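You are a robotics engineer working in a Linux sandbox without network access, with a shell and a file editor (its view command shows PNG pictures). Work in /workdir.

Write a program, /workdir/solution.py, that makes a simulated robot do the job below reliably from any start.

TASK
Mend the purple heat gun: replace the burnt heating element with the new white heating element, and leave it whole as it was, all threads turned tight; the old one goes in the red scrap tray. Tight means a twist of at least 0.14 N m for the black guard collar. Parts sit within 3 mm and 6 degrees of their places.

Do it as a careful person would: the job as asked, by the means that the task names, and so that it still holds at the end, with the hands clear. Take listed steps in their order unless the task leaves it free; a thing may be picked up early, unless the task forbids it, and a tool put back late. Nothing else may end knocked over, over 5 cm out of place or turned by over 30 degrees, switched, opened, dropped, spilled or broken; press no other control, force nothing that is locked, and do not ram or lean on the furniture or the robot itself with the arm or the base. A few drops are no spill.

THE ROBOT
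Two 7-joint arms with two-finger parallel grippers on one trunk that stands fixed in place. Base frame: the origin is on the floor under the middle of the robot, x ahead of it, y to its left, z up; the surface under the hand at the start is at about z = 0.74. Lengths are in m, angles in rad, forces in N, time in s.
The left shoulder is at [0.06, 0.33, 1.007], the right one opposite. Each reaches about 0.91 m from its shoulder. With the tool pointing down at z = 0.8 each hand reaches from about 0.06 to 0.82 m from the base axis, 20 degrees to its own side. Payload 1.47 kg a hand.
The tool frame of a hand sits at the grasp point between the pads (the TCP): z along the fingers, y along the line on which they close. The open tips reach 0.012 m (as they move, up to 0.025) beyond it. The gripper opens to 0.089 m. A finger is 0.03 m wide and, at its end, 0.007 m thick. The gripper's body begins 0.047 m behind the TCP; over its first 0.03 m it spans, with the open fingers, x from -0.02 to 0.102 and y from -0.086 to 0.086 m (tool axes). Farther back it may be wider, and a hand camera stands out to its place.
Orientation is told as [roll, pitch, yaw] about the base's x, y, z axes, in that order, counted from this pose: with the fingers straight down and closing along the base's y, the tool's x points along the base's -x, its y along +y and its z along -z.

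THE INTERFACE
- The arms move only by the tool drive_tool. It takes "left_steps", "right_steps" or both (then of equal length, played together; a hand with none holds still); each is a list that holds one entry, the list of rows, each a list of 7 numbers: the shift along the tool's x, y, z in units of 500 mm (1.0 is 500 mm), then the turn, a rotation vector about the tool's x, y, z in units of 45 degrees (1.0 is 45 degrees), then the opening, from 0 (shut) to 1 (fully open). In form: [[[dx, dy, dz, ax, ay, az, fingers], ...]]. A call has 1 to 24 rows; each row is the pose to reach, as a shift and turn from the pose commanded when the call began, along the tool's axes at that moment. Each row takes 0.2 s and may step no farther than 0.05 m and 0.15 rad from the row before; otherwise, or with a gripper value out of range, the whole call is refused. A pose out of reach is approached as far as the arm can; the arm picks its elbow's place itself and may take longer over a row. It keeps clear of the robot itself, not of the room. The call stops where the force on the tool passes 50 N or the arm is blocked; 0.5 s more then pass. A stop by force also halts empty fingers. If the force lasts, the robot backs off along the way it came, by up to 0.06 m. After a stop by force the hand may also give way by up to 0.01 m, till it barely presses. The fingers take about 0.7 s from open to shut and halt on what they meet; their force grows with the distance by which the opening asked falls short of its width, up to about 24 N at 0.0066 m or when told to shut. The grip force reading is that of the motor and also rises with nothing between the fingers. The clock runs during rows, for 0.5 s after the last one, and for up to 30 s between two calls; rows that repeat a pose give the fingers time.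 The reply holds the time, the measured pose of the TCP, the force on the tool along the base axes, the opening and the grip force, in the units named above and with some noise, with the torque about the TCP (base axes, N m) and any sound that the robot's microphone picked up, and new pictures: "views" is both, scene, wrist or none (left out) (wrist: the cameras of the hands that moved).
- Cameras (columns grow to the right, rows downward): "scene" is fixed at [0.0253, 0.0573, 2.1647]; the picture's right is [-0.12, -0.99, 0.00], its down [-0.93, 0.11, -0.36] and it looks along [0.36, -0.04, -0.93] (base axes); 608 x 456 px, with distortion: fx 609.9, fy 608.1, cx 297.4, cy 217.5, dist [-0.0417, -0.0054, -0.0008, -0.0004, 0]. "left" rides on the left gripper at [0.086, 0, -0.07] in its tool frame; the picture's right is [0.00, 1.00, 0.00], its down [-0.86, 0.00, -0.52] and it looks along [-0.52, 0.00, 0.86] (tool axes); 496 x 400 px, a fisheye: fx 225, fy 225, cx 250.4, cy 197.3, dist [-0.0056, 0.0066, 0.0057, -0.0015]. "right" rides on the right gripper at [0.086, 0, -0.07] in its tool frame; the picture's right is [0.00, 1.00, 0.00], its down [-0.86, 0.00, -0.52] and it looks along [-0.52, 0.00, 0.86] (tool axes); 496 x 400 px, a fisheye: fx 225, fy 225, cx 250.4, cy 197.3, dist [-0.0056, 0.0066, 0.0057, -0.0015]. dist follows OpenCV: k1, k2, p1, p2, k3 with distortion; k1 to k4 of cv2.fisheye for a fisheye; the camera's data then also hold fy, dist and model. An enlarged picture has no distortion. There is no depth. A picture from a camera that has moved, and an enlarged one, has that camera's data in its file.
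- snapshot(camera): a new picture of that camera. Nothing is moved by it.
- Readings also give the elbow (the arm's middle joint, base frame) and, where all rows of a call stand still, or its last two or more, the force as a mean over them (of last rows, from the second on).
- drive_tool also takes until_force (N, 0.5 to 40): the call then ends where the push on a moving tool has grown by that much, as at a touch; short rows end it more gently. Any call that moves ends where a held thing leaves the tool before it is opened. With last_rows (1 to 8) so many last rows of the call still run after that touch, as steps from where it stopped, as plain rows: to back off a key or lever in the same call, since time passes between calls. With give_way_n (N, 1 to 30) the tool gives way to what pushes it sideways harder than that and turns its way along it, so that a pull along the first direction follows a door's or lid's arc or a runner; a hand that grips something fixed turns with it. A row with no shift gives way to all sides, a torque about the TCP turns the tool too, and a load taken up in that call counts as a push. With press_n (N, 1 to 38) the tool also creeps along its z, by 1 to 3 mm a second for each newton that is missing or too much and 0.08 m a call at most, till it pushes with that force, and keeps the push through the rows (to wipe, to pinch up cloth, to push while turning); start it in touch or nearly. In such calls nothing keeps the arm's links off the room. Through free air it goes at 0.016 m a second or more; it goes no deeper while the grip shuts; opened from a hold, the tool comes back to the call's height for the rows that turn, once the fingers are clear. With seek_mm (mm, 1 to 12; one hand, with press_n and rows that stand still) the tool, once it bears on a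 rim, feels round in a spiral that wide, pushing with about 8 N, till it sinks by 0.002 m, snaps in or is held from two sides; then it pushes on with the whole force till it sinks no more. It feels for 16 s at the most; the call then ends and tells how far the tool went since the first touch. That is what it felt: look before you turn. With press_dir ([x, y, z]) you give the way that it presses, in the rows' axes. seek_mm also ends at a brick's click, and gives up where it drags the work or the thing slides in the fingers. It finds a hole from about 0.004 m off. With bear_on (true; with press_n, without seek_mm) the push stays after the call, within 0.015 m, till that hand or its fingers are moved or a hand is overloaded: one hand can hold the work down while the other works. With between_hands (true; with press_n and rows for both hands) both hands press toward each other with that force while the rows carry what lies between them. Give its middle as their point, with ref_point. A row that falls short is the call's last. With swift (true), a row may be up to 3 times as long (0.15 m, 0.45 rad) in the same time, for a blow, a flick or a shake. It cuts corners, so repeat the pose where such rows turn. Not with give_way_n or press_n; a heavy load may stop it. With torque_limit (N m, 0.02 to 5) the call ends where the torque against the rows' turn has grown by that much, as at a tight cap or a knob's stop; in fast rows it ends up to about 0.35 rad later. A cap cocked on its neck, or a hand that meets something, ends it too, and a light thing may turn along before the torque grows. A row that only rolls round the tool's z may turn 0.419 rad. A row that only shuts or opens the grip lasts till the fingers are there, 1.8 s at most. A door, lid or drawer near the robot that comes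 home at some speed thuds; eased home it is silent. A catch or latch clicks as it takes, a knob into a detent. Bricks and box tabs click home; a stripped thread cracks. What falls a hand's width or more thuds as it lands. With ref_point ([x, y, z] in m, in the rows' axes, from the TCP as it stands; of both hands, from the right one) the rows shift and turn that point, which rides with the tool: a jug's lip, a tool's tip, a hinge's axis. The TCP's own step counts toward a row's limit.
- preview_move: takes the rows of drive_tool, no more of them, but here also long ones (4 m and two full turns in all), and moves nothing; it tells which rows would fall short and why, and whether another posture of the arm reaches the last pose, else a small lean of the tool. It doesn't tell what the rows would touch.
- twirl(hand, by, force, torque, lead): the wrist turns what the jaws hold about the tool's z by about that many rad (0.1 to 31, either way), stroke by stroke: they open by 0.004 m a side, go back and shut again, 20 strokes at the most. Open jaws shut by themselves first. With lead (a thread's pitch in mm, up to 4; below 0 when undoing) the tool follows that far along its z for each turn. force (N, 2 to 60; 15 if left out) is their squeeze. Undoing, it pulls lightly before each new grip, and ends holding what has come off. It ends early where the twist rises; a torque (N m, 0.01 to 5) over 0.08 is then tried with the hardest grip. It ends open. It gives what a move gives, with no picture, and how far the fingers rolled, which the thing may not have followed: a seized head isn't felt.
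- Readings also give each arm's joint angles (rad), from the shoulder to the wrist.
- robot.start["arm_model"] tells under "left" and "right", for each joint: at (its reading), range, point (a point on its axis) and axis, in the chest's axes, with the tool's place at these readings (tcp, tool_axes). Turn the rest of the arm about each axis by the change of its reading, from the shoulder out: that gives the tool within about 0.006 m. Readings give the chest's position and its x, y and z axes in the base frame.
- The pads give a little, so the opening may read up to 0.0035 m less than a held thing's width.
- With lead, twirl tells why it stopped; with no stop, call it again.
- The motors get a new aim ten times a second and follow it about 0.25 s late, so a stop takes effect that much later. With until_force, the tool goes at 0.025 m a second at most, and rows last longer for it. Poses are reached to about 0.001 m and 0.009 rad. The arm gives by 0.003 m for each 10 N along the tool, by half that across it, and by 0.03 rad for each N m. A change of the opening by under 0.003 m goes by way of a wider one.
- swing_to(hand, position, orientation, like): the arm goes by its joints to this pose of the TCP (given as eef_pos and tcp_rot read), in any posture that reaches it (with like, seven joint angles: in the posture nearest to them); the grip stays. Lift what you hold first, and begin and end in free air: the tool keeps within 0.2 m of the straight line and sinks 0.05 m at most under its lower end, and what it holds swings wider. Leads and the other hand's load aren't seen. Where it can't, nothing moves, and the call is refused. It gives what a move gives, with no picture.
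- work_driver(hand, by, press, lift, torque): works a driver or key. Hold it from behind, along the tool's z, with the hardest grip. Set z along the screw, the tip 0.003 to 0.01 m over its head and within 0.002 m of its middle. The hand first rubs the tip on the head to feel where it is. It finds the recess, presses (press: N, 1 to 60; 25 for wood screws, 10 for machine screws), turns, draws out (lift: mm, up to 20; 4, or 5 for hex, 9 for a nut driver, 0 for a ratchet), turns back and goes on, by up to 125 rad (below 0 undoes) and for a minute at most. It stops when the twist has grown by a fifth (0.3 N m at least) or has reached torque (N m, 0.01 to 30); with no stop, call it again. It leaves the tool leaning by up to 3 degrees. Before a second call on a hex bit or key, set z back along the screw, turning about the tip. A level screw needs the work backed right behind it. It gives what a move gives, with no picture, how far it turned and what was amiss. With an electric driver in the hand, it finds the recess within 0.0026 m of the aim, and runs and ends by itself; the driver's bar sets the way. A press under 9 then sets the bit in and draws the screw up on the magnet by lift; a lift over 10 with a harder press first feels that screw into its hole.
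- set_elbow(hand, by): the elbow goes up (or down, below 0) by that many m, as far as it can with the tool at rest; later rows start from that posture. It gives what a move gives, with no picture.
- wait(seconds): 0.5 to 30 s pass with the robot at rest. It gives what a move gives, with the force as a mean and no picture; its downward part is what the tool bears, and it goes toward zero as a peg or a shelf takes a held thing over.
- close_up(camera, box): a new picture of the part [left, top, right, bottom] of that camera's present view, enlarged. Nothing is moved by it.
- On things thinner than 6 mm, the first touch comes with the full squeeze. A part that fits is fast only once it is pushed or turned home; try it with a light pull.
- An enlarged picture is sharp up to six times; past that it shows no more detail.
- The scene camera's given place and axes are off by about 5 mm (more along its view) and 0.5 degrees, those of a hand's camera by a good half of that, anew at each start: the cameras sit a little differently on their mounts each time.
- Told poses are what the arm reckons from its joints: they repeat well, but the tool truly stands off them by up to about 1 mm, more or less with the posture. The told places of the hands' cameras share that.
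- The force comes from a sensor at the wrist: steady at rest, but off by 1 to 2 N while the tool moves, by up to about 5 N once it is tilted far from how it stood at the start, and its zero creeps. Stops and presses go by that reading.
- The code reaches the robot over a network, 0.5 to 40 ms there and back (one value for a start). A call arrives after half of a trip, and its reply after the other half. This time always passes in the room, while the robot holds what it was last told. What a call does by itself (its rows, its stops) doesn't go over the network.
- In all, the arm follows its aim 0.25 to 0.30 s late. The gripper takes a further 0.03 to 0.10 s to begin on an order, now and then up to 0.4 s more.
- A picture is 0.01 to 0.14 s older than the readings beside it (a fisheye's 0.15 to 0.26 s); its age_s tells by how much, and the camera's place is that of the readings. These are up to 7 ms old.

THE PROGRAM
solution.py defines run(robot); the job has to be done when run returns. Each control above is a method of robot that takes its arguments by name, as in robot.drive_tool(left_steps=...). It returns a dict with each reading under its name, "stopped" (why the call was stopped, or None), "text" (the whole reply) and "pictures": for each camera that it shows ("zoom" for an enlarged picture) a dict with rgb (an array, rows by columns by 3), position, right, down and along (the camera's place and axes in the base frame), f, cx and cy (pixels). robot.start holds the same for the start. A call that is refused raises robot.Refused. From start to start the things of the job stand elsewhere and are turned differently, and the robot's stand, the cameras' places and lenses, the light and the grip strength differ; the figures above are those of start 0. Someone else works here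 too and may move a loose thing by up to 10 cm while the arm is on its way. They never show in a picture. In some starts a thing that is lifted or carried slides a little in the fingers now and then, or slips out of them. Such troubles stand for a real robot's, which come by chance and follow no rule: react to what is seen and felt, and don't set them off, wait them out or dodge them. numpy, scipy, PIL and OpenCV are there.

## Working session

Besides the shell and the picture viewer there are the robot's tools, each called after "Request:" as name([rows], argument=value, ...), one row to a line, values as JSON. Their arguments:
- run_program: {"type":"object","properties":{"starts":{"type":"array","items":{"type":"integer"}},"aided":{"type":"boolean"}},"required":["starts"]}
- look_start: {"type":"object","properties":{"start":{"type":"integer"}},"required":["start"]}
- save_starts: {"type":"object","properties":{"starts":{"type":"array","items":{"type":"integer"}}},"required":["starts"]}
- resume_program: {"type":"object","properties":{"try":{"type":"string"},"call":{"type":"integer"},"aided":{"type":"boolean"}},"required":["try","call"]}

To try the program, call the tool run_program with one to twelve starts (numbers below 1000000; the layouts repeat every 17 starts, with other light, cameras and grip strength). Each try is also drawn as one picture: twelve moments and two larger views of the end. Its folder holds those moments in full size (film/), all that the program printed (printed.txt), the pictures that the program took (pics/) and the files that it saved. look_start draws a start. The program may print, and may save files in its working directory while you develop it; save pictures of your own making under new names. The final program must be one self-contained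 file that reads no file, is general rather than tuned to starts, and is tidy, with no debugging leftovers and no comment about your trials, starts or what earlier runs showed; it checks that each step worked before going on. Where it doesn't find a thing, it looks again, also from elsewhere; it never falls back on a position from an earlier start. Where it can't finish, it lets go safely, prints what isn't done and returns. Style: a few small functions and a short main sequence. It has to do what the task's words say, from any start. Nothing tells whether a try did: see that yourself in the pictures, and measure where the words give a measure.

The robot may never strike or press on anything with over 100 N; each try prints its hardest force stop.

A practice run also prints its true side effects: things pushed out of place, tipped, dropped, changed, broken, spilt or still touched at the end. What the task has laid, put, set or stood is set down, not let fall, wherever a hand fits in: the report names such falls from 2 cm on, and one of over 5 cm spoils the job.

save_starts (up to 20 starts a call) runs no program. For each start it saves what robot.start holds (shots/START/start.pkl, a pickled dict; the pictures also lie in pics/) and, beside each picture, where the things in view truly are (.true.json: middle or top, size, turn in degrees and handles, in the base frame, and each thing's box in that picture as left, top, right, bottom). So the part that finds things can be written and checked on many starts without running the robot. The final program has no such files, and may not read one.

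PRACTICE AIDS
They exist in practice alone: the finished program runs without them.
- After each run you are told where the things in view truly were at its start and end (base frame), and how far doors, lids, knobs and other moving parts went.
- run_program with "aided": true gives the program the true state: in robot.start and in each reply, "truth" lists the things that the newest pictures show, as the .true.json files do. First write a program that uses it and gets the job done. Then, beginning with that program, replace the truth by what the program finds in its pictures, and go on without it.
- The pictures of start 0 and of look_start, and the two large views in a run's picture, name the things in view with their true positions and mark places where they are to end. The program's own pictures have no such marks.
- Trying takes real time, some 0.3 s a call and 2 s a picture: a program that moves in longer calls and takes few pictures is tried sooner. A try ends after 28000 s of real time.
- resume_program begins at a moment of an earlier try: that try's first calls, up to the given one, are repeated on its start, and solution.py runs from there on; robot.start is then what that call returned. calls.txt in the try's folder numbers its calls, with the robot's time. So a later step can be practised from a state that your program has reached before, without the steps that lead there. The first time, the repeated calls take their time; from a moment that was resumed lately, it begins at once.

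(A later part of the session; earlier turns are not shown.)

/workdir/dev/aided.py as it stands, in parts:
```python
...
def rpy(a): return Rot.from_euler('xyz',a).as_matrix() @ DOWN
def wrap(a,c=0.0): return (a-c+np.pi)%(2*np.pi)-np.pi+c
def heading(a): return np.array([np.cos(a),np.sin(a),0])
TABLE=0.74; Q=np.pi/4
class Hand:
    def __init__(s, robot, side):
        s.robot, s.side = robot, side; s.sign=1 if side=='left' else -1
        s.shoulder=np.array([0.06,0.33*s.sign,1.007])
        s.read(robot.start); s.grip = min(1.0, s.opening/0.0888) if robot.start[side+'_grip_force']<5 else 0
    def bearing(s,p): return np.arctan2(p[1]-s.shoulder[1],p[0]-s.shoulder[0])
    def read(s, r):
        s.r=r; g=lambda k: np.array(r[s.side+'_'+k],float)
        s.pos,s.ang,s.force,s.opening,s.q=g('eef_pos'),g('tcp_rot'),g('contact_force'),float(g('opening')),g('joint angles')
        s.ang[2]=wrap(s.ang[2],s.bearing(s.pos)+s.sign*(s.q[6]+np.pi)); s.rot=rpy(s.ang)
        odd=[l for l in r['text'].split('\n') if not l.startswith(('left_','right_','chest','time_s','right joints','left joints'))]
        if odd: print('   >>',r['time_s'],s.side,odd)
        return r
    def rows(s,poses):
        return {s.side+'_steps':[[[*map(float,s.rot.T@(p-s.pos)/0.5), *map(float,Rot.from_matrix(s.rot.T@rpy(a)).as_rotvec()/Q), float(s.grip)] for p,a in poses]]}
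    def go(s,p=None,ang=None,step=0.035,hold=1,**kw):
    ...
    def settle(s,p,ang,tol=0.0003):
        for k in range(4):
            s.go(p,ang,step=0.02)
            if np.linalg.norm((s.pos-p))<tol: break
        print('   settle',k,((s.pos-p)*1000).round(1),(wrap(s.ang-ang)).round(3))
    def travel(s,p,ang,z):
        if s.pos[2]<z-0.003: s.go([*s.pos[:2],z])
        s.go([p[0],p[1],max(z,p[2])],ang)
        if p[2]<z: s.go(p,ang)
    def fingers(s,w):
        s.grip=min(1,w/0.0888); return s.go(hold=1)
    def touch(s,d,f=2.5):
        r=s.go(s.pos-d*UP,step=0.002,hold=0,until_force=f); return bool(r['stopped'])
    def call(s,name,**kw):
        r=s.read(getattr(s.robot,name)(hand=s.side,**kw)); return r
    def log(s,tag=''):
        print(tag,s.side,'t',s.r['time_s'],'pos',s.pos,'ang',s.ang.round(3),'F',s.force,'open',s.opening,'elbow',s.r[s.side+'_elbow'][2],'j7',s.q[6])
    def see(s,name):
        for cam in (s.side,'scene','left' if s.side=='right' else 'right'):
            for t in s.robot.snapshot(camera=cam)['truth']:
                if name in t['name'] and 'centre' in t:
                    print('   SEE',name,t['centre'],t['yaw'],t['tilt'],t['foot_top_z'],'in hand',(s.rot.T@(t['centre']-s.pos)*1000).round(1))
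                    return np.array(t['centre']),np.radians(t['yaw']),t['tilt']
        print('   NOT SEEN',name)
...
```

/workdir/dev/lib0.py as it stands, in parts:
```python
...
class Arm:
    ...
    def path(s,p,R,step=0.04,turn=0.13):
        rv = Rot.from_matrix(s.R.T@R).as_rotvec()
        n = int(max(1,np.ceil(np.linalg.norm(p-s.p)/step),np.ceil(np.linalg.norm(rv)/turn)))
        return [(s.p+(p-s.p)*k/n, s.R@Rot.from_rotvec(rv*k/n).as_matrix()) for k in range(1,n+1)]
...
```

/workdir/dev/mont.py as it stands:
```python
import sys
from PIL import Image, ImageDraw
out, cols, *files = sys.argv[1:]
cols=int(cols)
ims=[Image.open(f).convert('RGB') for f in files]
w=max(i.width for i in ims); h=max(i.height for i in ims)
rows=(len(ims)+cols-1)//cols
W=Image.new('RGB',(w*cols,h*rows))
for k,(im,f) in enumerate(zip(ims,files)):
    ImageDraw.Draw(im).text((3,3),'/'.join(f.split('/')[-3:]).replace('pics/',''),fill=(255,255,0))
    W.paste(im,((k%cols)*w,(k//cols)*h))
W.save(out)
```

View /workdir/dev/a.png

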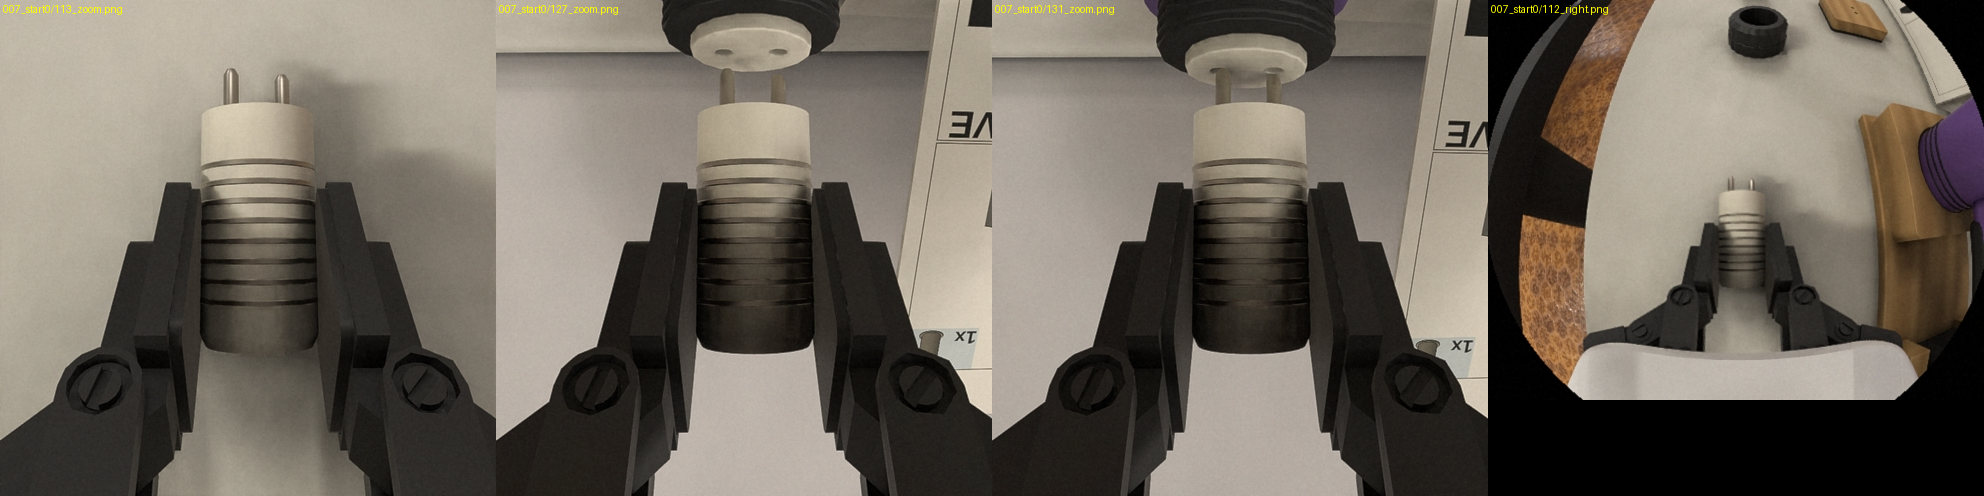

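```bash
cd /workdir; cat > dev/util.py <<'EOF'
import numpy as np, cv2, json, pickle
def load(f):
    d=json.load(open(f+'.json')); d={k:(np.array(v) if isinstance(v,list) else v) for k,v in d.items()}
    d['rgb']=cv2.imread(f+'.png')[:,:,::-1].copy(); return d
def ray(p,uv):
    uv=np.atleast_2d(uv).astype(float)
    return ((uv[:,:1]-p['cx'])/p['f'])*p['right']+((uv[:,1:]-p['cy'])/p['f'])*p['down']+p['along']
def onz(p,uv,z):
    d=ray(p,uv); return p['position']+d*((z-p['position'][2])/d[:,2:])
EOF
cat > dev/m1.py <<'EOF'
import sys; sys.path.insert(0,'dev')
from util import *
def circ(P):
    A=np.c_[2*P[:,:2],np.ones(len(P))]; s=np.linalg.lstsq(A,(P[:,:2]**2).sum(1),rcond=None)[0]; r=np.sqrt(s[2]+s[0]**2+s[1]**2)
    d=np.linalg.norm(P[:,:2]-s[:2],axis=1); return s[:2].round(5),round(r*1000,2),(np.percentile(d,[3,97])*1000).round(2)
p=load('runs/004_start0/pics/082_zoom'); g=cv2.cvtColor(p['rgb'],cv2.COLOR_RGB2GRAY)
cs,h=cv2.findContours((g>135).astype('uint8'),cv2.RETR_CCOMP,cv2.CHAIN_APPROX_NONE)
for c in cs:
    if len(c)>50: print(len(c),c.mean(0),circ(onz(p,c[:,0],0.870)))
p=load('runs/004_start0/pics/052_zoom'); g=cv2.cvtColor(p['rgb'],cv2.COLOR_RGB2GRAY)
cs,h=cv2.findContours((g<65).astype('uint8'),cv2.RETR_CCOMP,cv2.CHAIN_APPROX_NONE)
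for c in cs:
    if len(c)>250: print(len(c),c.mean(0),circ(onz(p,c[:,0],0.806)))
for s in range(17):
    d=pickle.load(open(f'shots/{s}/start.pkl','rb')); print(s,d['left_eef_pos'],d['left_tcp_rot'],d['right_eef_pos'],d['right_tcp_rot'],d['chest position'],[round(d['pictures'][c]['f']) for c in('scene','left','right')],d['pictures']['left']['rgb'].shape,d['pictures']['scene']['model'] if 'model' in d['pictures']['scene'] else None)
EOF
python3 dev/m1.py; python3 dev/mont.py dev/a.png 4 shots/{1,3,4,6,7,9,11,13}/pics/000_left.png shots/{1,7,11,13}/pics/000_right.png
```

```text
1119 [[251.25826631 453.08400357]] (array([ 0.62854, -0.08143]), np.float64(12.59), array([ 4.54, 18.38]))
129 [[277.4496124  403.55813953]] (array([ 0.61892, -0.07688]), np.float64(3.42), array([2.18, 4.75]))
657 [[277.35159817 264.60273973]] (array([ 0.59737, -0.07709]), np.float64(14.49), array([14.13, 14.89]))
91 [[326.21978022 280.27472527]] (array([ 0.59769, -0.07053]), np.float64(2.27), array([2.18, 2.35]))
91 [[229.61538462 280.54945055]] (array([ 0.59774, -0.08362]), np.float64(2.25), array([2.17, 2.33]))
52 [[283.5        173.42307692]] (array([ 0.58278, -0.07659]), np.float64(0.99), array([0.2 , 1.62]))
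228 [[ 12.82017544 191.69298246]] (array([ 0.58492, -0.11241]), np.float64(3.47), array([1.14, 5.12]))
456 [[263.96929825 334.92763158]] (array([ 0.42243, -0.29758]), np.float64(15.07), array([14.93, 15.17]))
0 [0.3798, 0.0947, 1.1113] [0.0, 0.0, 0.0] [0.3702, -0.2767, 1.0998] [0.002, -0.002, 0.0] [0.0, 0.0, 1.007] [610, 225, 225] (400, 496, 3) radial
1 [0.3772, 0.1046, 1.1423] [0.002, 0.0, 0.0] [0.3381, -0.1976, 1.15] [-0.002, 0.0, 0.002] [-0.0, 0.0001, 1.007] [588, 225, 225] (400, 496, 3) radial
2 [0.3617, 0.1503, 1.1042] [0.0, 0.002, 0.0] [0.373, -0.119, 1.0836] [0.002, 0.0, -0.002] [0.0001, -0.0, 1.0069] [610, 225, 225] (400, 496, 3) radial
3 [0.3853, 0.2561, 1.1147] [0.0, 0.0, -0.002] [0.3816, -0.0867, 1.1586] [0.0, -0.002, 0.0] [0.0001, -0.0001, 1.007] [530, 225, 225] (400, 496, 3) radial
4 [0.3919, 0.0092, 1.154] [0.0, 0.0, 0.0] [0.3403, -0.3135, 1.1493] [0.0, 0.0, -0.007] [0.0001, -0.0, 1.0069] [610, 225, 225] (400, 496, 3) radial
5 [0.3792, 0.0967, 1.095] [0.0, -0.002, 0.004] [0.4303, -0.2596, 1.0787] [0.002, 0.0, -0.002] [-0.0, -0.0001, 1.0072] [610, 225, 225] (400, 496, 3) radial
6 [0.3835, 0.076, 1.1421] [0.0, 0.0, 0.0] [0.403, -0.2281, 1.0557] [-0.002, -0.002, 0.0] [0.0, -0.0, 1.007] [610, 225, 225] (400, 496, 3) radial
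7 [0.3698, 0.1294, 1.0933] [-0.002, 0.0, 0.0] [0.3284, -0.2138, 1.1368] [0.0, 0.0, 0.0] [0.0001, 0.0, 1.007] [600, 225, 225] (400, 496, 3) radial
8 [0.3716, 0.1251, 1.1028] [0.0, -0.002, 0.0] [0.4185, -0.197, 1.0637] [0.0, 0.0, 0.0] [0.0, -0.0, 1.0069] [555, 225, 225] (400, 496, 3) radial
9 [0.4328, 0.1642, 1.0677] [0.0, 0.0, 0.0] [0.4253, -0.1815, 1.0544] [0.0, 0.0, 0.0] [-0.0, 0.0001, 1.007] [610, 225, 225] (400, 496, 3) radial
10 [0.3989, 0.2354, 1.0764] [0.0, 0.0, 0.0] [0.3751, -0.1119, 1.1533] [0.0, 0.0, 0.0] [0.0001, 0.0, 1.0069] [531, 225, 225] (400, 496, 3) radial
11 [0.3896, 0.0387, 1.0571] [0.0, -0.002, -0.002] [0.3317, -0.2086, 1.1225] [0.0, 0.002, -0.002] [-0.0001, 0.0, 1.007] [560, 225, 225] (400, 496, 3) radial
12 [0.3746, 0.1143, 1.08] [0.0, 0.0, 0.0] [0.4178, -0.1995, 1.089] [0.0, 0.0, -0.002] [0.0, -0.0, 1.0069] [610, 225, 225] (400, 496, 3) radial
13 [0.3693, 0.1284, 1.0849] [0.002, 0.0, -0.001] [0.3344, -0.2047, 1.1421] [0.0, 0.0, -0.002] [0.0001, 0.0, 1.007] [542, 225, 225] (400, 496, 3) radial
14 [0.4177, 0.1986, 1.0629] [-0.002, 0.0, 0.002] [0.3859, -0.0658, 1.1237] [0.0, 0.0, 0.0] [-0.0001, -0.0001, 1.0071] [610, 225, 225] (400, 496, 3) radial
15 [0.4389, 0.1467, 1.0677] [0.0, 0.0, 0.0] [0.3611, -0.1515, 1.1635] [0.0, 0.0, 0.0] [0.0002, -0.0001, 1.0069] [610, 225, 225] (400, 496, 3) radial
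16 [0.3678, 0.1361, 1.1538] [-0.001, 0.0, 0.004] [0.4356, -0.2573, 1.1291] [0.0, 0.0, -0.002] [0.0, 0.0, 1.0071] [547, 225, 225] (400, 496, 3) radial
```

View /workdir/dev/a.png

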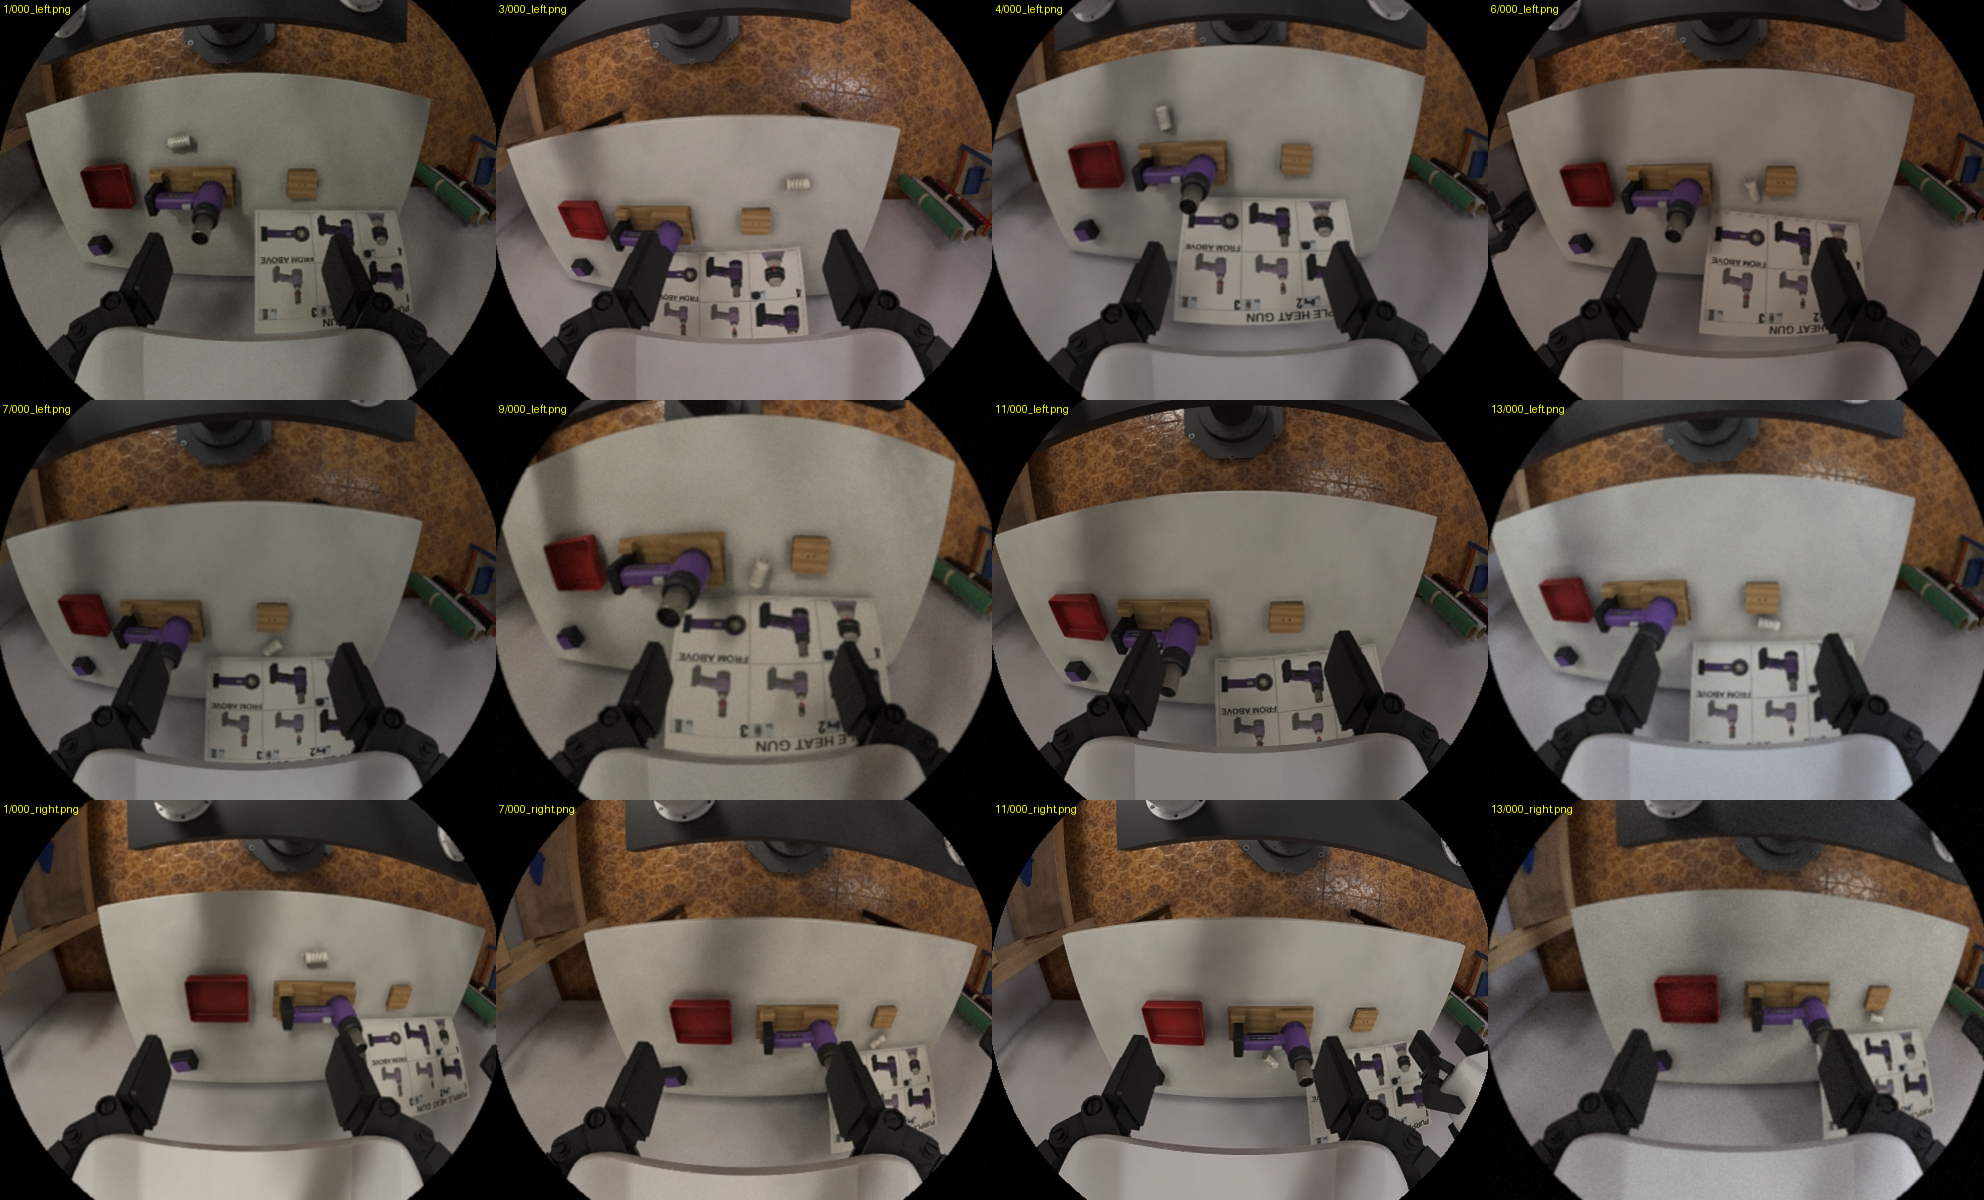

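```bash
cd /workdir; python3 - <<'EOF'
s=open('dev/aided.py').read()
head=s[:s.index('    def see(s,name):')]
head=head.replace("        s.read(robot.start);","        s.read(robot.start); c=robot.start['pictures'].get(side); s.lens=c; s.n=0\n        s.cam=np.array([0.086,0,-0.07]); s.axes=np.array([[0,1,0],[-0.855,0,-0.519],[-0.519,0,0.855]])\n       ")
body='''
    def look(s,P,half,tag,name=None):
        if P is None: r=s.robot.snapshot(camera=s.side); pic=r['pictures'][s.side]
        else:
            v=s.axes@(s.rot.T@(np.array(P)-s.pos)-s.cam); t=np.arctan2(np.hypot(*v[:2]),v[2])
            u,w=np.array([248,200])+225*t*v[:2]/np.hypot(*v[:2]); h=max(42,225*half/np.linalg.norm(v))
            r=s.robot.close_up(camera=s.side,box=[int(max(0,u-h)),int(max(0,w-h)),int(min(496,u+h)),int(min(400,w+h))]); pic=r['pictures']['zoom']
        N[0]+=1
        pickle.dump(dict(pic,tag=tag,side=s.side,pos=s.pos,rot=s.rot,opening=s.opening,truth=r['truth']),open('%03d_%s.pkl'%(N[0],tag),'wb'))
        if name: return s.see(name,r['truth'],tag)
    def see(s,name,truth=None,tag=''):
        for cam in ([None] if truth else [])+[s.side,'scene','left' if s.side=='right' else 'right']:
            for t in (s.robot.snapshot(camera=cam)['truth'] if cam else truth):
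                if name in t['name'] and 'centre' in t:
                    print('   SEE',tag,name,t['centre'],t['yaw'],t['tilt'],t['foot_top_z'],'in hand',(s.rot.T@(t['centre']-s.pos)*1000).round(1),'open',s.opening)
                    return np.array(t['centre']),np.radians(t['yaw']),t['tilt']
        print('   NOT SEEN',name); raise SystemExit
    def held(s,tag,name):
        x=s.look(s.pos+s.rot@[0,0,0.012],0.045,tag,name)
        if s.opening<0.02 or np.linalg.norm(x[0]-s.pos)>0.05:
            print('LOST',name); s.robot.wait(seconds=10); s.see(name); s.robot.snapshot(camera='scene'); raise Lost
        return x
    def can(s,p,ang):
        ang=np.array([ang[0],ang[1],wrap(ang[2],s.bearing(p)+s.sign*(np.pi-0.35))])
        t=s.robot.preview_move(**s.rows([(s.pos+(p-s.pos)*k/4,s.ang+(ang-s.ang)*k/4) for k in range(1,5)]))['text']
        if 'short' in t: print('   cannot',s.side,p,ang,t)
        return 'short' not in t
    def park(s): s.travel([0.28,0.38*s.sign,1.08],[0,0,0.5*s.sign],0.98)
class Lost(Exception): pass
N=[0]
def tip(w): return 0.025-0.013*(w/0.089)**2
def run(robot):
    try: job(robot)
    except Lost: pass
def job(robot):
    L,R=Hand(robot,'left'),Hand(robot,'right')
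    T={}
    for t in robot.start['truth']:
        if 'centre' in t: T[t['name'].split()[0]]=t
    g=np.array(T['steel']['centre']); g[2]=0; tray=np.array(T['red']['centre']); e=np.array(T['white']['centre'])
    W=L if g[1]>0.01 else R; O=R if W is L else L
    rim=g+0.932*UP
    W.park()
    for H in (O,W):
        b=H.bearing(g)
        views=[(rim+0.02*heading(y)+0.10*UP,[0,-Q,y]) for y in (-0.5*H.sign,0,0.6*H.sign)]+[(rim+0.04*UP,[0,0,b+H.sign*y]) for y in (0.5,2.0,3.6)]
        for p,a in views:
            if H.can(p,a): H.go(p,a,hold=2); H.look(rim,0.03,'rim')
        if H is O: O.park()
    A=[0,0,W.bearing(g)+0.6*W.sign]
    W.go(g+[-0.1,0,1.0],[0,0,0]); W.look(None,0,'strip')
    def spot(want,avoid):
        c=[np.array([g[0]-dx,y,TABLE]) for dx in (0.13,0.15,0.17,0.2) for y in np.arange(-0.4,0.4,0.02)]
        c=[p for p in c if all(np.linalg.norm((p-a)[:2])>d for a,d in avoid)]
        return min(c,key=lambda p:np.linalg.norm((p-want)[:2])+0.3*np.linalg.norm((p-W.shoulder)[:2]))
    stage=np.array([g[0]-0.17,g[1]-0.10,TABLE])
    av=[(e,0.12),(stage,0.13),(stage+[0,-0.1,0],0.13)]
    pc=spot(g,av); pt=spot(g,av+[(pc,0.10)])
    print('spots',pc,pt,stage)
    # collar off
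    W.travel(g+0.97*UP,A,0.97); W.fingers(0.072); W.settle(g+0.945*UP,A); W.go(g+0.889*UP,A,step=0.01); W.log('at collar')
    for k in range(3):
        r=W.call('twirl',by=-20,force=24,torque=1.0,lead=-3); W.log('twirl')
        if r['stopped'] and 'come off' in r['stopped']: break
    W.grip=0; W.held('collar_held','collar')
    W.go([*W.pos[:2],0.982],step=0.01)
    W.travel(pc+0.05*UP,A,0.982); W.held('collar_held','collar'); W.touch(0.03); W.log('collar down'); W.fingers(0.072); W.go(W.pos+0.08*UP)
    # tube off
    W.travel(g+0.972*UP,A,0.972); g=W.look(rim,0.03,'rim2','tube')[0]*[1,1,0]; W.fingers(0.05); W.settle(g+0.945*UP,A); W.go(g+0.915*UP,A,step=0.01); W.fingers(0); W.held('tube_held','tube') 
    W.go([*W.pos[:2],0.982],step=0.01)
    W.travel(pt+0.06*UP,A,0.982); W.held('tube_held','tube'); W.touch(0.03); W.log('tube down'); W.fingers(0.05); W.go(W.pos+0.08*UP)
    if W is L: L.park()
    # old element
    B=[0,-Q,0]; RB=rpy(B)
    R.travel(g+[0,0,1.0],B,0.98); R.fingers(0.045); g=R.look(g+0.89*UP,0.05,'old','burnt')[0]*[1,1,0]
    p=g+0.906*UP-RB@[0,0,0.018]
    R.settle(p-RB@[0,0,0.04],B); R.go(p,B,step=0.01); R.fingers(0); R.held('old_held','burnt')
    R.go(R.pos+0.02*UP,step=0.004); R.go(R.pos+0.03*UP)
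    C=[0,Q,-np.pi/2]
    R.travel([tray[0],tray[1]-0.015,0.95],C,0.95); tray=R.look(None,0,'tray','tray')[0]; R.go([tray[0],tray[1]-0.015,0.785]); R.held('old_held','burnt'); R.touch(0.04); R.log('old down'); R.fingers(0.031); R.go(R.pos+0.08*UP); R.look(tray,0.08,'tray2','burnt')
    # new element
    H=min((L,R),key=lambda h:np.linalg.norm((e-h.shoulder)[:2]))
    if H is L: R.park()
    p=e+0.27*UP; d=np.linalg.norm((p-H.shoulder)[:2]); p[:2]=H.shoulder[:2]+(p-H.shoulder)[:2]*min(1,0.6/d)
    H.travel(p,[0,0,H.bearing(p)+0.4*H.sign],1.0); H.look(None,0,'around'); e,yaw,_=H.look(e+[0.03,0.03,0],0.15,'tile','white')
    for k in range(4):
        d=yaw+np.pi/2
        y=max((d,d+np.pi),key=lambda y: min(0.16,np.linalg.norm((e-0.09*heading(y)-g)[:2]))+0.05*np.cos(y))
        H.travel(e+0.08*UP,[0,0,y],0.98); H.fingers(0.042)
        e2,yaw,_=H.look(e,0.05,'lying','white'); moved=np.linalg.norm(e2-e)>0.004; e=e2
        if not moved: break
    p=e-0.005*heading(d); p[2]=TABLE+tip(0.026)+0.003
    H.go(p,step=0.01,until_force=5); H.fingers(0); H.held('flat_held','white')
    H.travel(stage+0.04*UP,[0,0,y+np.pi/2-d],0.98); H.held('flat_held','white'); H.touch(0.03); H.log('staged'); H.fingers(0.0295); H.go(hold=4); H.go(H.pos+0.015*UP,step=0.003); H.go(H.pos+0.06*UP)
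    if H is L: L.park()
    e,yaw=stage+[0,0,0.013],0
    for k in range(4):
        C=[0,Q,yaw-np.pi/2]; p=e-0.024*heading(yaw+np.pi/2); p[2]=TABLE+0.0276+0.004
        R.travel(p+0.03*UP,C,0.98 if H is L and not k else 0.8); R.fingers(0.04)
        e2,yaw,_=R.look(e,0.045,'staged','white'); moved=np.linalg.norm(e2-e)>0.01; e=e2
        if not moved: break
    C=[0,Q,yaw-np.pi/2]; p=e-0.024*heading(yaw+np.pi/2); p[2]=TABLE+0.0276+0.004
    R.settle(p+0.02*UP,C); R.go(p,step=0.01); R.touch(0.015); R.log('table'); R.go(R.pos+0.001*UP); R.fingers(0)
    R.go(R.pos+0.04*UP); R.held('new_held','white'); R.look(R.pos+R.rot@[0.02,0,0.043],0.02,'pins')
    R.travel(g+[0.03,0,0.97],B,0.98)
    e,yaw,tilt=R.held('new_held','white'); roll=wrap(2*(yaw+np.pi/2))/2; B=[0,-Q,-roll]; print('roll',np.degrees(roll))
    R.go(g+0.03*heading(-roll)+0.97*UP,B,hold=2); R.look(g+0.87*UP,0.025,'socket')
    R.go(g-0.01*heading(-roll)+0.04*heading(np.pi/2-roll)+0.96*UP,B,hold=2); R.look(g+0.87*UP,0.025,'socket')
    R.go(g-0.01*heading(-roll)-0.04*heading(np.pi/2-roll)+0.96*UP,B,hold=2); g=R.look(g+0.87*UP,0.025,'socket','purple')[0]*[1,1,0]+[0,0.057,0]
    R.go(g-0.016*heading(-roll)+0.94*UP,B)
    e,yaw,tilt=R.held('new_held','white')
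    p=R.pos+(g+0.903*UP-e); R.settle(p,B); R.look(g+0.875*UP,0.02,'before_in','white')
    for off in [(0,0),(1,0),(-1,0),(0,1),(0,-1)]:
        R.settle(p+[off[0]*0.001,off[1]*0.001,0],B); R.touch(0.02,4); R.log('in')
        if p[2]-R.pos[2]>0.006: break
    else: raise Lost
    R.look(g+0.875*UP,0.02,'in','white')
    R.touch(0.01,10); R.log('in2'); R.see('white')
    R.go(R.pos+0.003*UP,step=0.0005,until_force=1.5,hold=0); R.log('pull'); R.touch(0.01,10); R.log('in3')
    R.fingers(0.045); R.go(R.pos-R.rot@[0,0,0.06]); R.look(g+0.89*UP,0.04,'new_in','white')
    if W is L: R.park()
    # tube on
    c=pt+0.033*UP
    for k in range(4):
        W.travel(c+0.073*UP,A,0.98); W.fingers(0.05)
        c2=W.look(c+0.02*UP,0.045,'tube_table','tube')[0]; moved=np.linalg.norm(c2-c)>0.004; c=c2
        if not moved: break
    W.settle(c+0.05*UP,A); W.go(c+0.016*UP,step=0.01); W.fingers(0); W.go(W.pos+0.05*UP); W.held('tube_held','tube')
    W.travel(g+0.982*UP+0.04*heading(A[2]),A,0.982); g=W.look(g+0.9*UP,0.04,'new_top','white')[0]*[1,1,0]; W.go(g+0.982*UP); c=W.held('tube_held','tube')[0]
    W.settle(W.pos+g+0.96*UP-c,A); W.go(W.pos-0.05*UP,step=0.005,until_force=4); W.touch(0.03); W.log('tube in'); c=W.see('tube')[0]
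    if c[2]>0.901:
        W.go(hold=2,press_n=4,seek_mm=3); W.log('sought'); W.see('tube')
    W.fingers(0.05); W.go(g+0.972*UP); W.look(rim,0.03,'rim2','tube')
    # collar on
    c=pc+0.015*UP
    for k in range(4):
        W.travel(c+0.06*UP,A,0.98); W.fingers(0.072)
        c2=W.look(c,0.045,'collar_table','collar')[0]; moved=np.linalg.norm(c2-c)>0.004; c=c2
        if not moved: break
    W.settle(c+0.045*UP,A); W.go(c+0.02*UP,step=0.01); W.fingers(0); W.go(W.pos+0.05*UP); W.held('collar_held','collar')
    W.travel(g+0.982*UP,A,0.982); g=W.see('tube')[0]*[1,1,0]; c=W.held('collar_held','collar')[0]
    W.settle(W.pos+g+0.955*UP-c,A); W.go(W.pos-0.07*UP,step=0.005,until_force=4); W.touch(0.03); W.log('collar in'); W.see('collar')
    for k in range(3):
        r=W.call('twirl',by=20,force=20,torque=0.25,lead=3); W.log('twirl'); print({k:v for k,v in r.items() if 'torque' in k or 'twist' in k}); W.see('collar')
        if r['stopped']: break
    W.fingers(0.075); W.go(g+0.98*UP); W.look(g+0.89*UP,0.05,'done','collar'); W.park()
'''
open('dev/aided2.py','w').write(head+body.lstrip('\n'))
EOF
sed -i "s/        if odd: print('   >>',r\['time_s'\],s.side,odd)/        odd=[l.split(';')[0] if 'commanded pose' in l else l for l in odd if 'as much as was asked' not in l]\n        if odd: print('   >>',r['time_s'],s.side,odd)/" dev/aided2.py; cp dev/aided2.py solution.py; python3 -m py_compile solution.py; sed -n 8,22p solution.py
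```

```text
class Hand:
    def __init__(s, robot, side):
        s.robot, s.side = robot, side; s.sign=1 if side=='left' else -1
        s.shoulder=np.array([0.06,0.33*s.sign,1.007])
        s.read(robot.start); c=robot.start['pictures'].get(side); s.lens=c; s.n=0
        s.cam=np.array([0.086,0,-0.07]); s.axes=np.array([[0,1,0],[-0.855,0,-0.519],[-0.519,0,0.855]])
        s.grip = min(1.0, s.opening/0.0888) if robot.start[side+'_grip_force']<5 else 0
    def bearing(s,p): return np.arctan2(p[1]-s.shoulder[1],p[0]-s.shoulder[0])
    def read(s, r):
        s.r=r; g=lambda k: np.array(r[s.side+'_'+k],float)
        s.pos,s.ang,s.force,s.opening,s.q=g('eef_pos'),g('tcp_rot'),g('contact_force'),float(g('opening')),g('joint angles')
        s.ang[2]=wrap(s.ang[2],s.bearing(s.pos)+s.sign*(s.q[6]+np.pi)); s.rot=rpy(s.ang)
        odd=[l for l in r['text'].split('\n') if not l.startswith(('left_','right_','chest','time_s','right joints','left joints'))]
        odd=[l.split(';')[0] if 'commanded pose' in l else l for l in odd if 'as much as was asked' not in l]
        if odd: print('   >>',r['time_s'],s.side,odd)
```

Request:
run_program(starts=[3,7,11], aided=true)

```text
start 3: the program crashed; ended at 0 s after 0 calls; force stops 0; side effects: none; picture: runs/008_start3/film.png
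truly, at the start (base frame, m): steel nozzle tube middle [0.645, 0.07, 0.899], turned -90.0 degrees; white heating element middle [0.53, 0.375, 0.753], turned 3.0 degrees; black guard collar middle [0.645, 0.07, 0.87], turned -90.0 degrees; burnt heating element middle [0.645, 0.07, 0.89], turned -90.0 degrees; red scrap tray top [0.635, -0.225, 0.744], turned -90.0 degrees; spares block middle [0.635, 0.28, 0.749], turned -90.0 degrees
truly, at the end (base frame, m): steel nozzle tube middle [0.645, 0.07, 0.899], turned -90.0 degrees; white heating element middle [0.53, 0.375, 0.753], turned 3.0 degrees; black guard collar middle [0.645, 0.07, 0.87], turned -90.0 degrees; burnt heating element middle [0.645, 0.07, 0.89], turned -90.0 degrees; red scrap tray top [0.635, -0.225, 0.744], turned -90.0 degrees; spares block middle [0.635, 0.28, 0.749], turned -90.0 degrees
Traceback (most recent call last):
  File "solution.py", line 85, in run
    try: job(robot)
         ~~~^^^^^^^
  File "solution.py", line 92, in job
    g=np.array(T['steel']['centre']); g[2]=0; tray=np.array(T['red']['centre']); e=np.array(T['white']['centre'])
                                                            ~^^^^^^^
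KeyError: 'red'

start 7: the program crashed; ended at 0 s after 0 calls; force stops 0; side effects: none; picture: runs/008_start7/film.png
truly, at the start (base frame, m): steel nozzle tube middle [0.595, -0.03, 0.899], turned -90.0 degrees; white heating element middle [0.671, 0.193, 0.753], turned 47.0 degrees; black guard collar middle [0.595, -0.03, 0.87], turned -90.0 degrees; burnt heating element middle [0.595, -0.03, 0.89], turned -90.0 degrees; red scrap tray top [0.585, -0.325, 0.744], turned -90.0 degrees; spares block middle [0.585, 0.18, 0.749], turned -90.0 degrees; purple heat gun middle [0.595, -0.087, 0.81], turned -90.0 degrees
truly, at the end (base frame, m): steel nozzle tube middle [0.595, -0.03, 0.899], turned -90.0 degrees; white heating element middle [0.671, 0.193, 0.753], turned 47.0 degrees; black guard collar middle [0.595, -0.03, 0.87], turned -90.0 degrees; burnt heating element middle [0.595, -0.03, 0.89], turned -90.0 degrees; red scrap tray top [0.585, -0.325, 0.744], turned -90.0 degrees; spares block middle [0.585, 0.18, 0.749], turned -90.0 degrees; purple heat gun middle [0.595, -0.087, 0.81], turned -90.0 degrees
Traceback (most recent call last):
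  File "solution.py", line 85, in run
    try: job(robot)
         ~~~^^^^^^^
  File "solution.py", line 92, in job
    g=np.array(T['steel']['centre']); g[2]=0; tray=np.array(T['red']['centre']); e=np.array(T['white']['centre'])
                                                            ~^^^^^^^
KeyError: 'red'

start 11: the program crashed; ended at 0 s after 0 calls; force stops 0; side effects: none; picture: runs/008_start11/film.png
truly, at the start (base frame, m): steel nozzle tube middle [0.595, -0.08, 0.899], turned -90.0 degrees; white heating element middle [0.727, -0.121, 0.753], turned -52.0 degrees; black guard collar middle [0.595, -0.08, 0.87], turned -90.0 degrees; burnt heating element middle [0.595, -0.08, 0.89], turned -90.0 degrees; red scrap tray top [0.585, -0.375, 0.744], turned -90.0 degrees; purple heat gun middle [0.595, -0.137, 0.81], turned -90.0 degrees; spares block middle [0.585, 0.13, 0.749], turned -90.0 degrees
truly, at the end (base frame, m): steel nozzle tube middle [0.595, -0.08, 0.899], turned -90.0 degrees; white heating element middle [0.727, -0.121, 0.753], turned -52.0 degrees; black guard collar middle [0.595, -0.08, 0.87], turned -90.0 degrees; burnt heating element middle [0.595, -0.08, 0.89], turned -90.0 degrees; red scrap tray top [0.585, -0.375, 0.744], turned -90.0 degrees; purple heat gun middle [0.595, -0.137, 0.81], turned -90.0 degrees; spares block middle [0.585, 0.13, 0.749], turned -90.0 degrees
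Traceback (most recent call last):
  File "solution.py", line 85, in run
    try: job(robot)
         ~~~^^^^^^^
  File "solution.py", line 92, in job
    g=np.array(T['steel']['centre']); g[2]=0; tray=np.array(T['red']['centre']); e=np.array(T['white']['centre'])
                                                            ~^^^^^^^
KeyError: 'red'
```

```bash
cd /workdir; ls runs
```

```text
002_start0
003_start0
004_start0
005_start0
006_start0
007_start0
008_start11
008_start3
008_start7
```

```bash
cd /workdir; python3 - <<'EOF'
s=open('dev/aided2.py').read()
s=s.replace("        if 'centre' in t: T[t['name'].split()[0]]=t","        T[t['name'].split()[0]]=dict(t,centre=t.get('centre',t.get('top')))")
s=s.replace("tray=R.look(None,0,'tray','tray')[0];","R.look(None,0,'tray');")
open('dev/aided2.py','w').write(s)
EOF
cp dev/aided2.py solution.py
```

```text
(no output)
```

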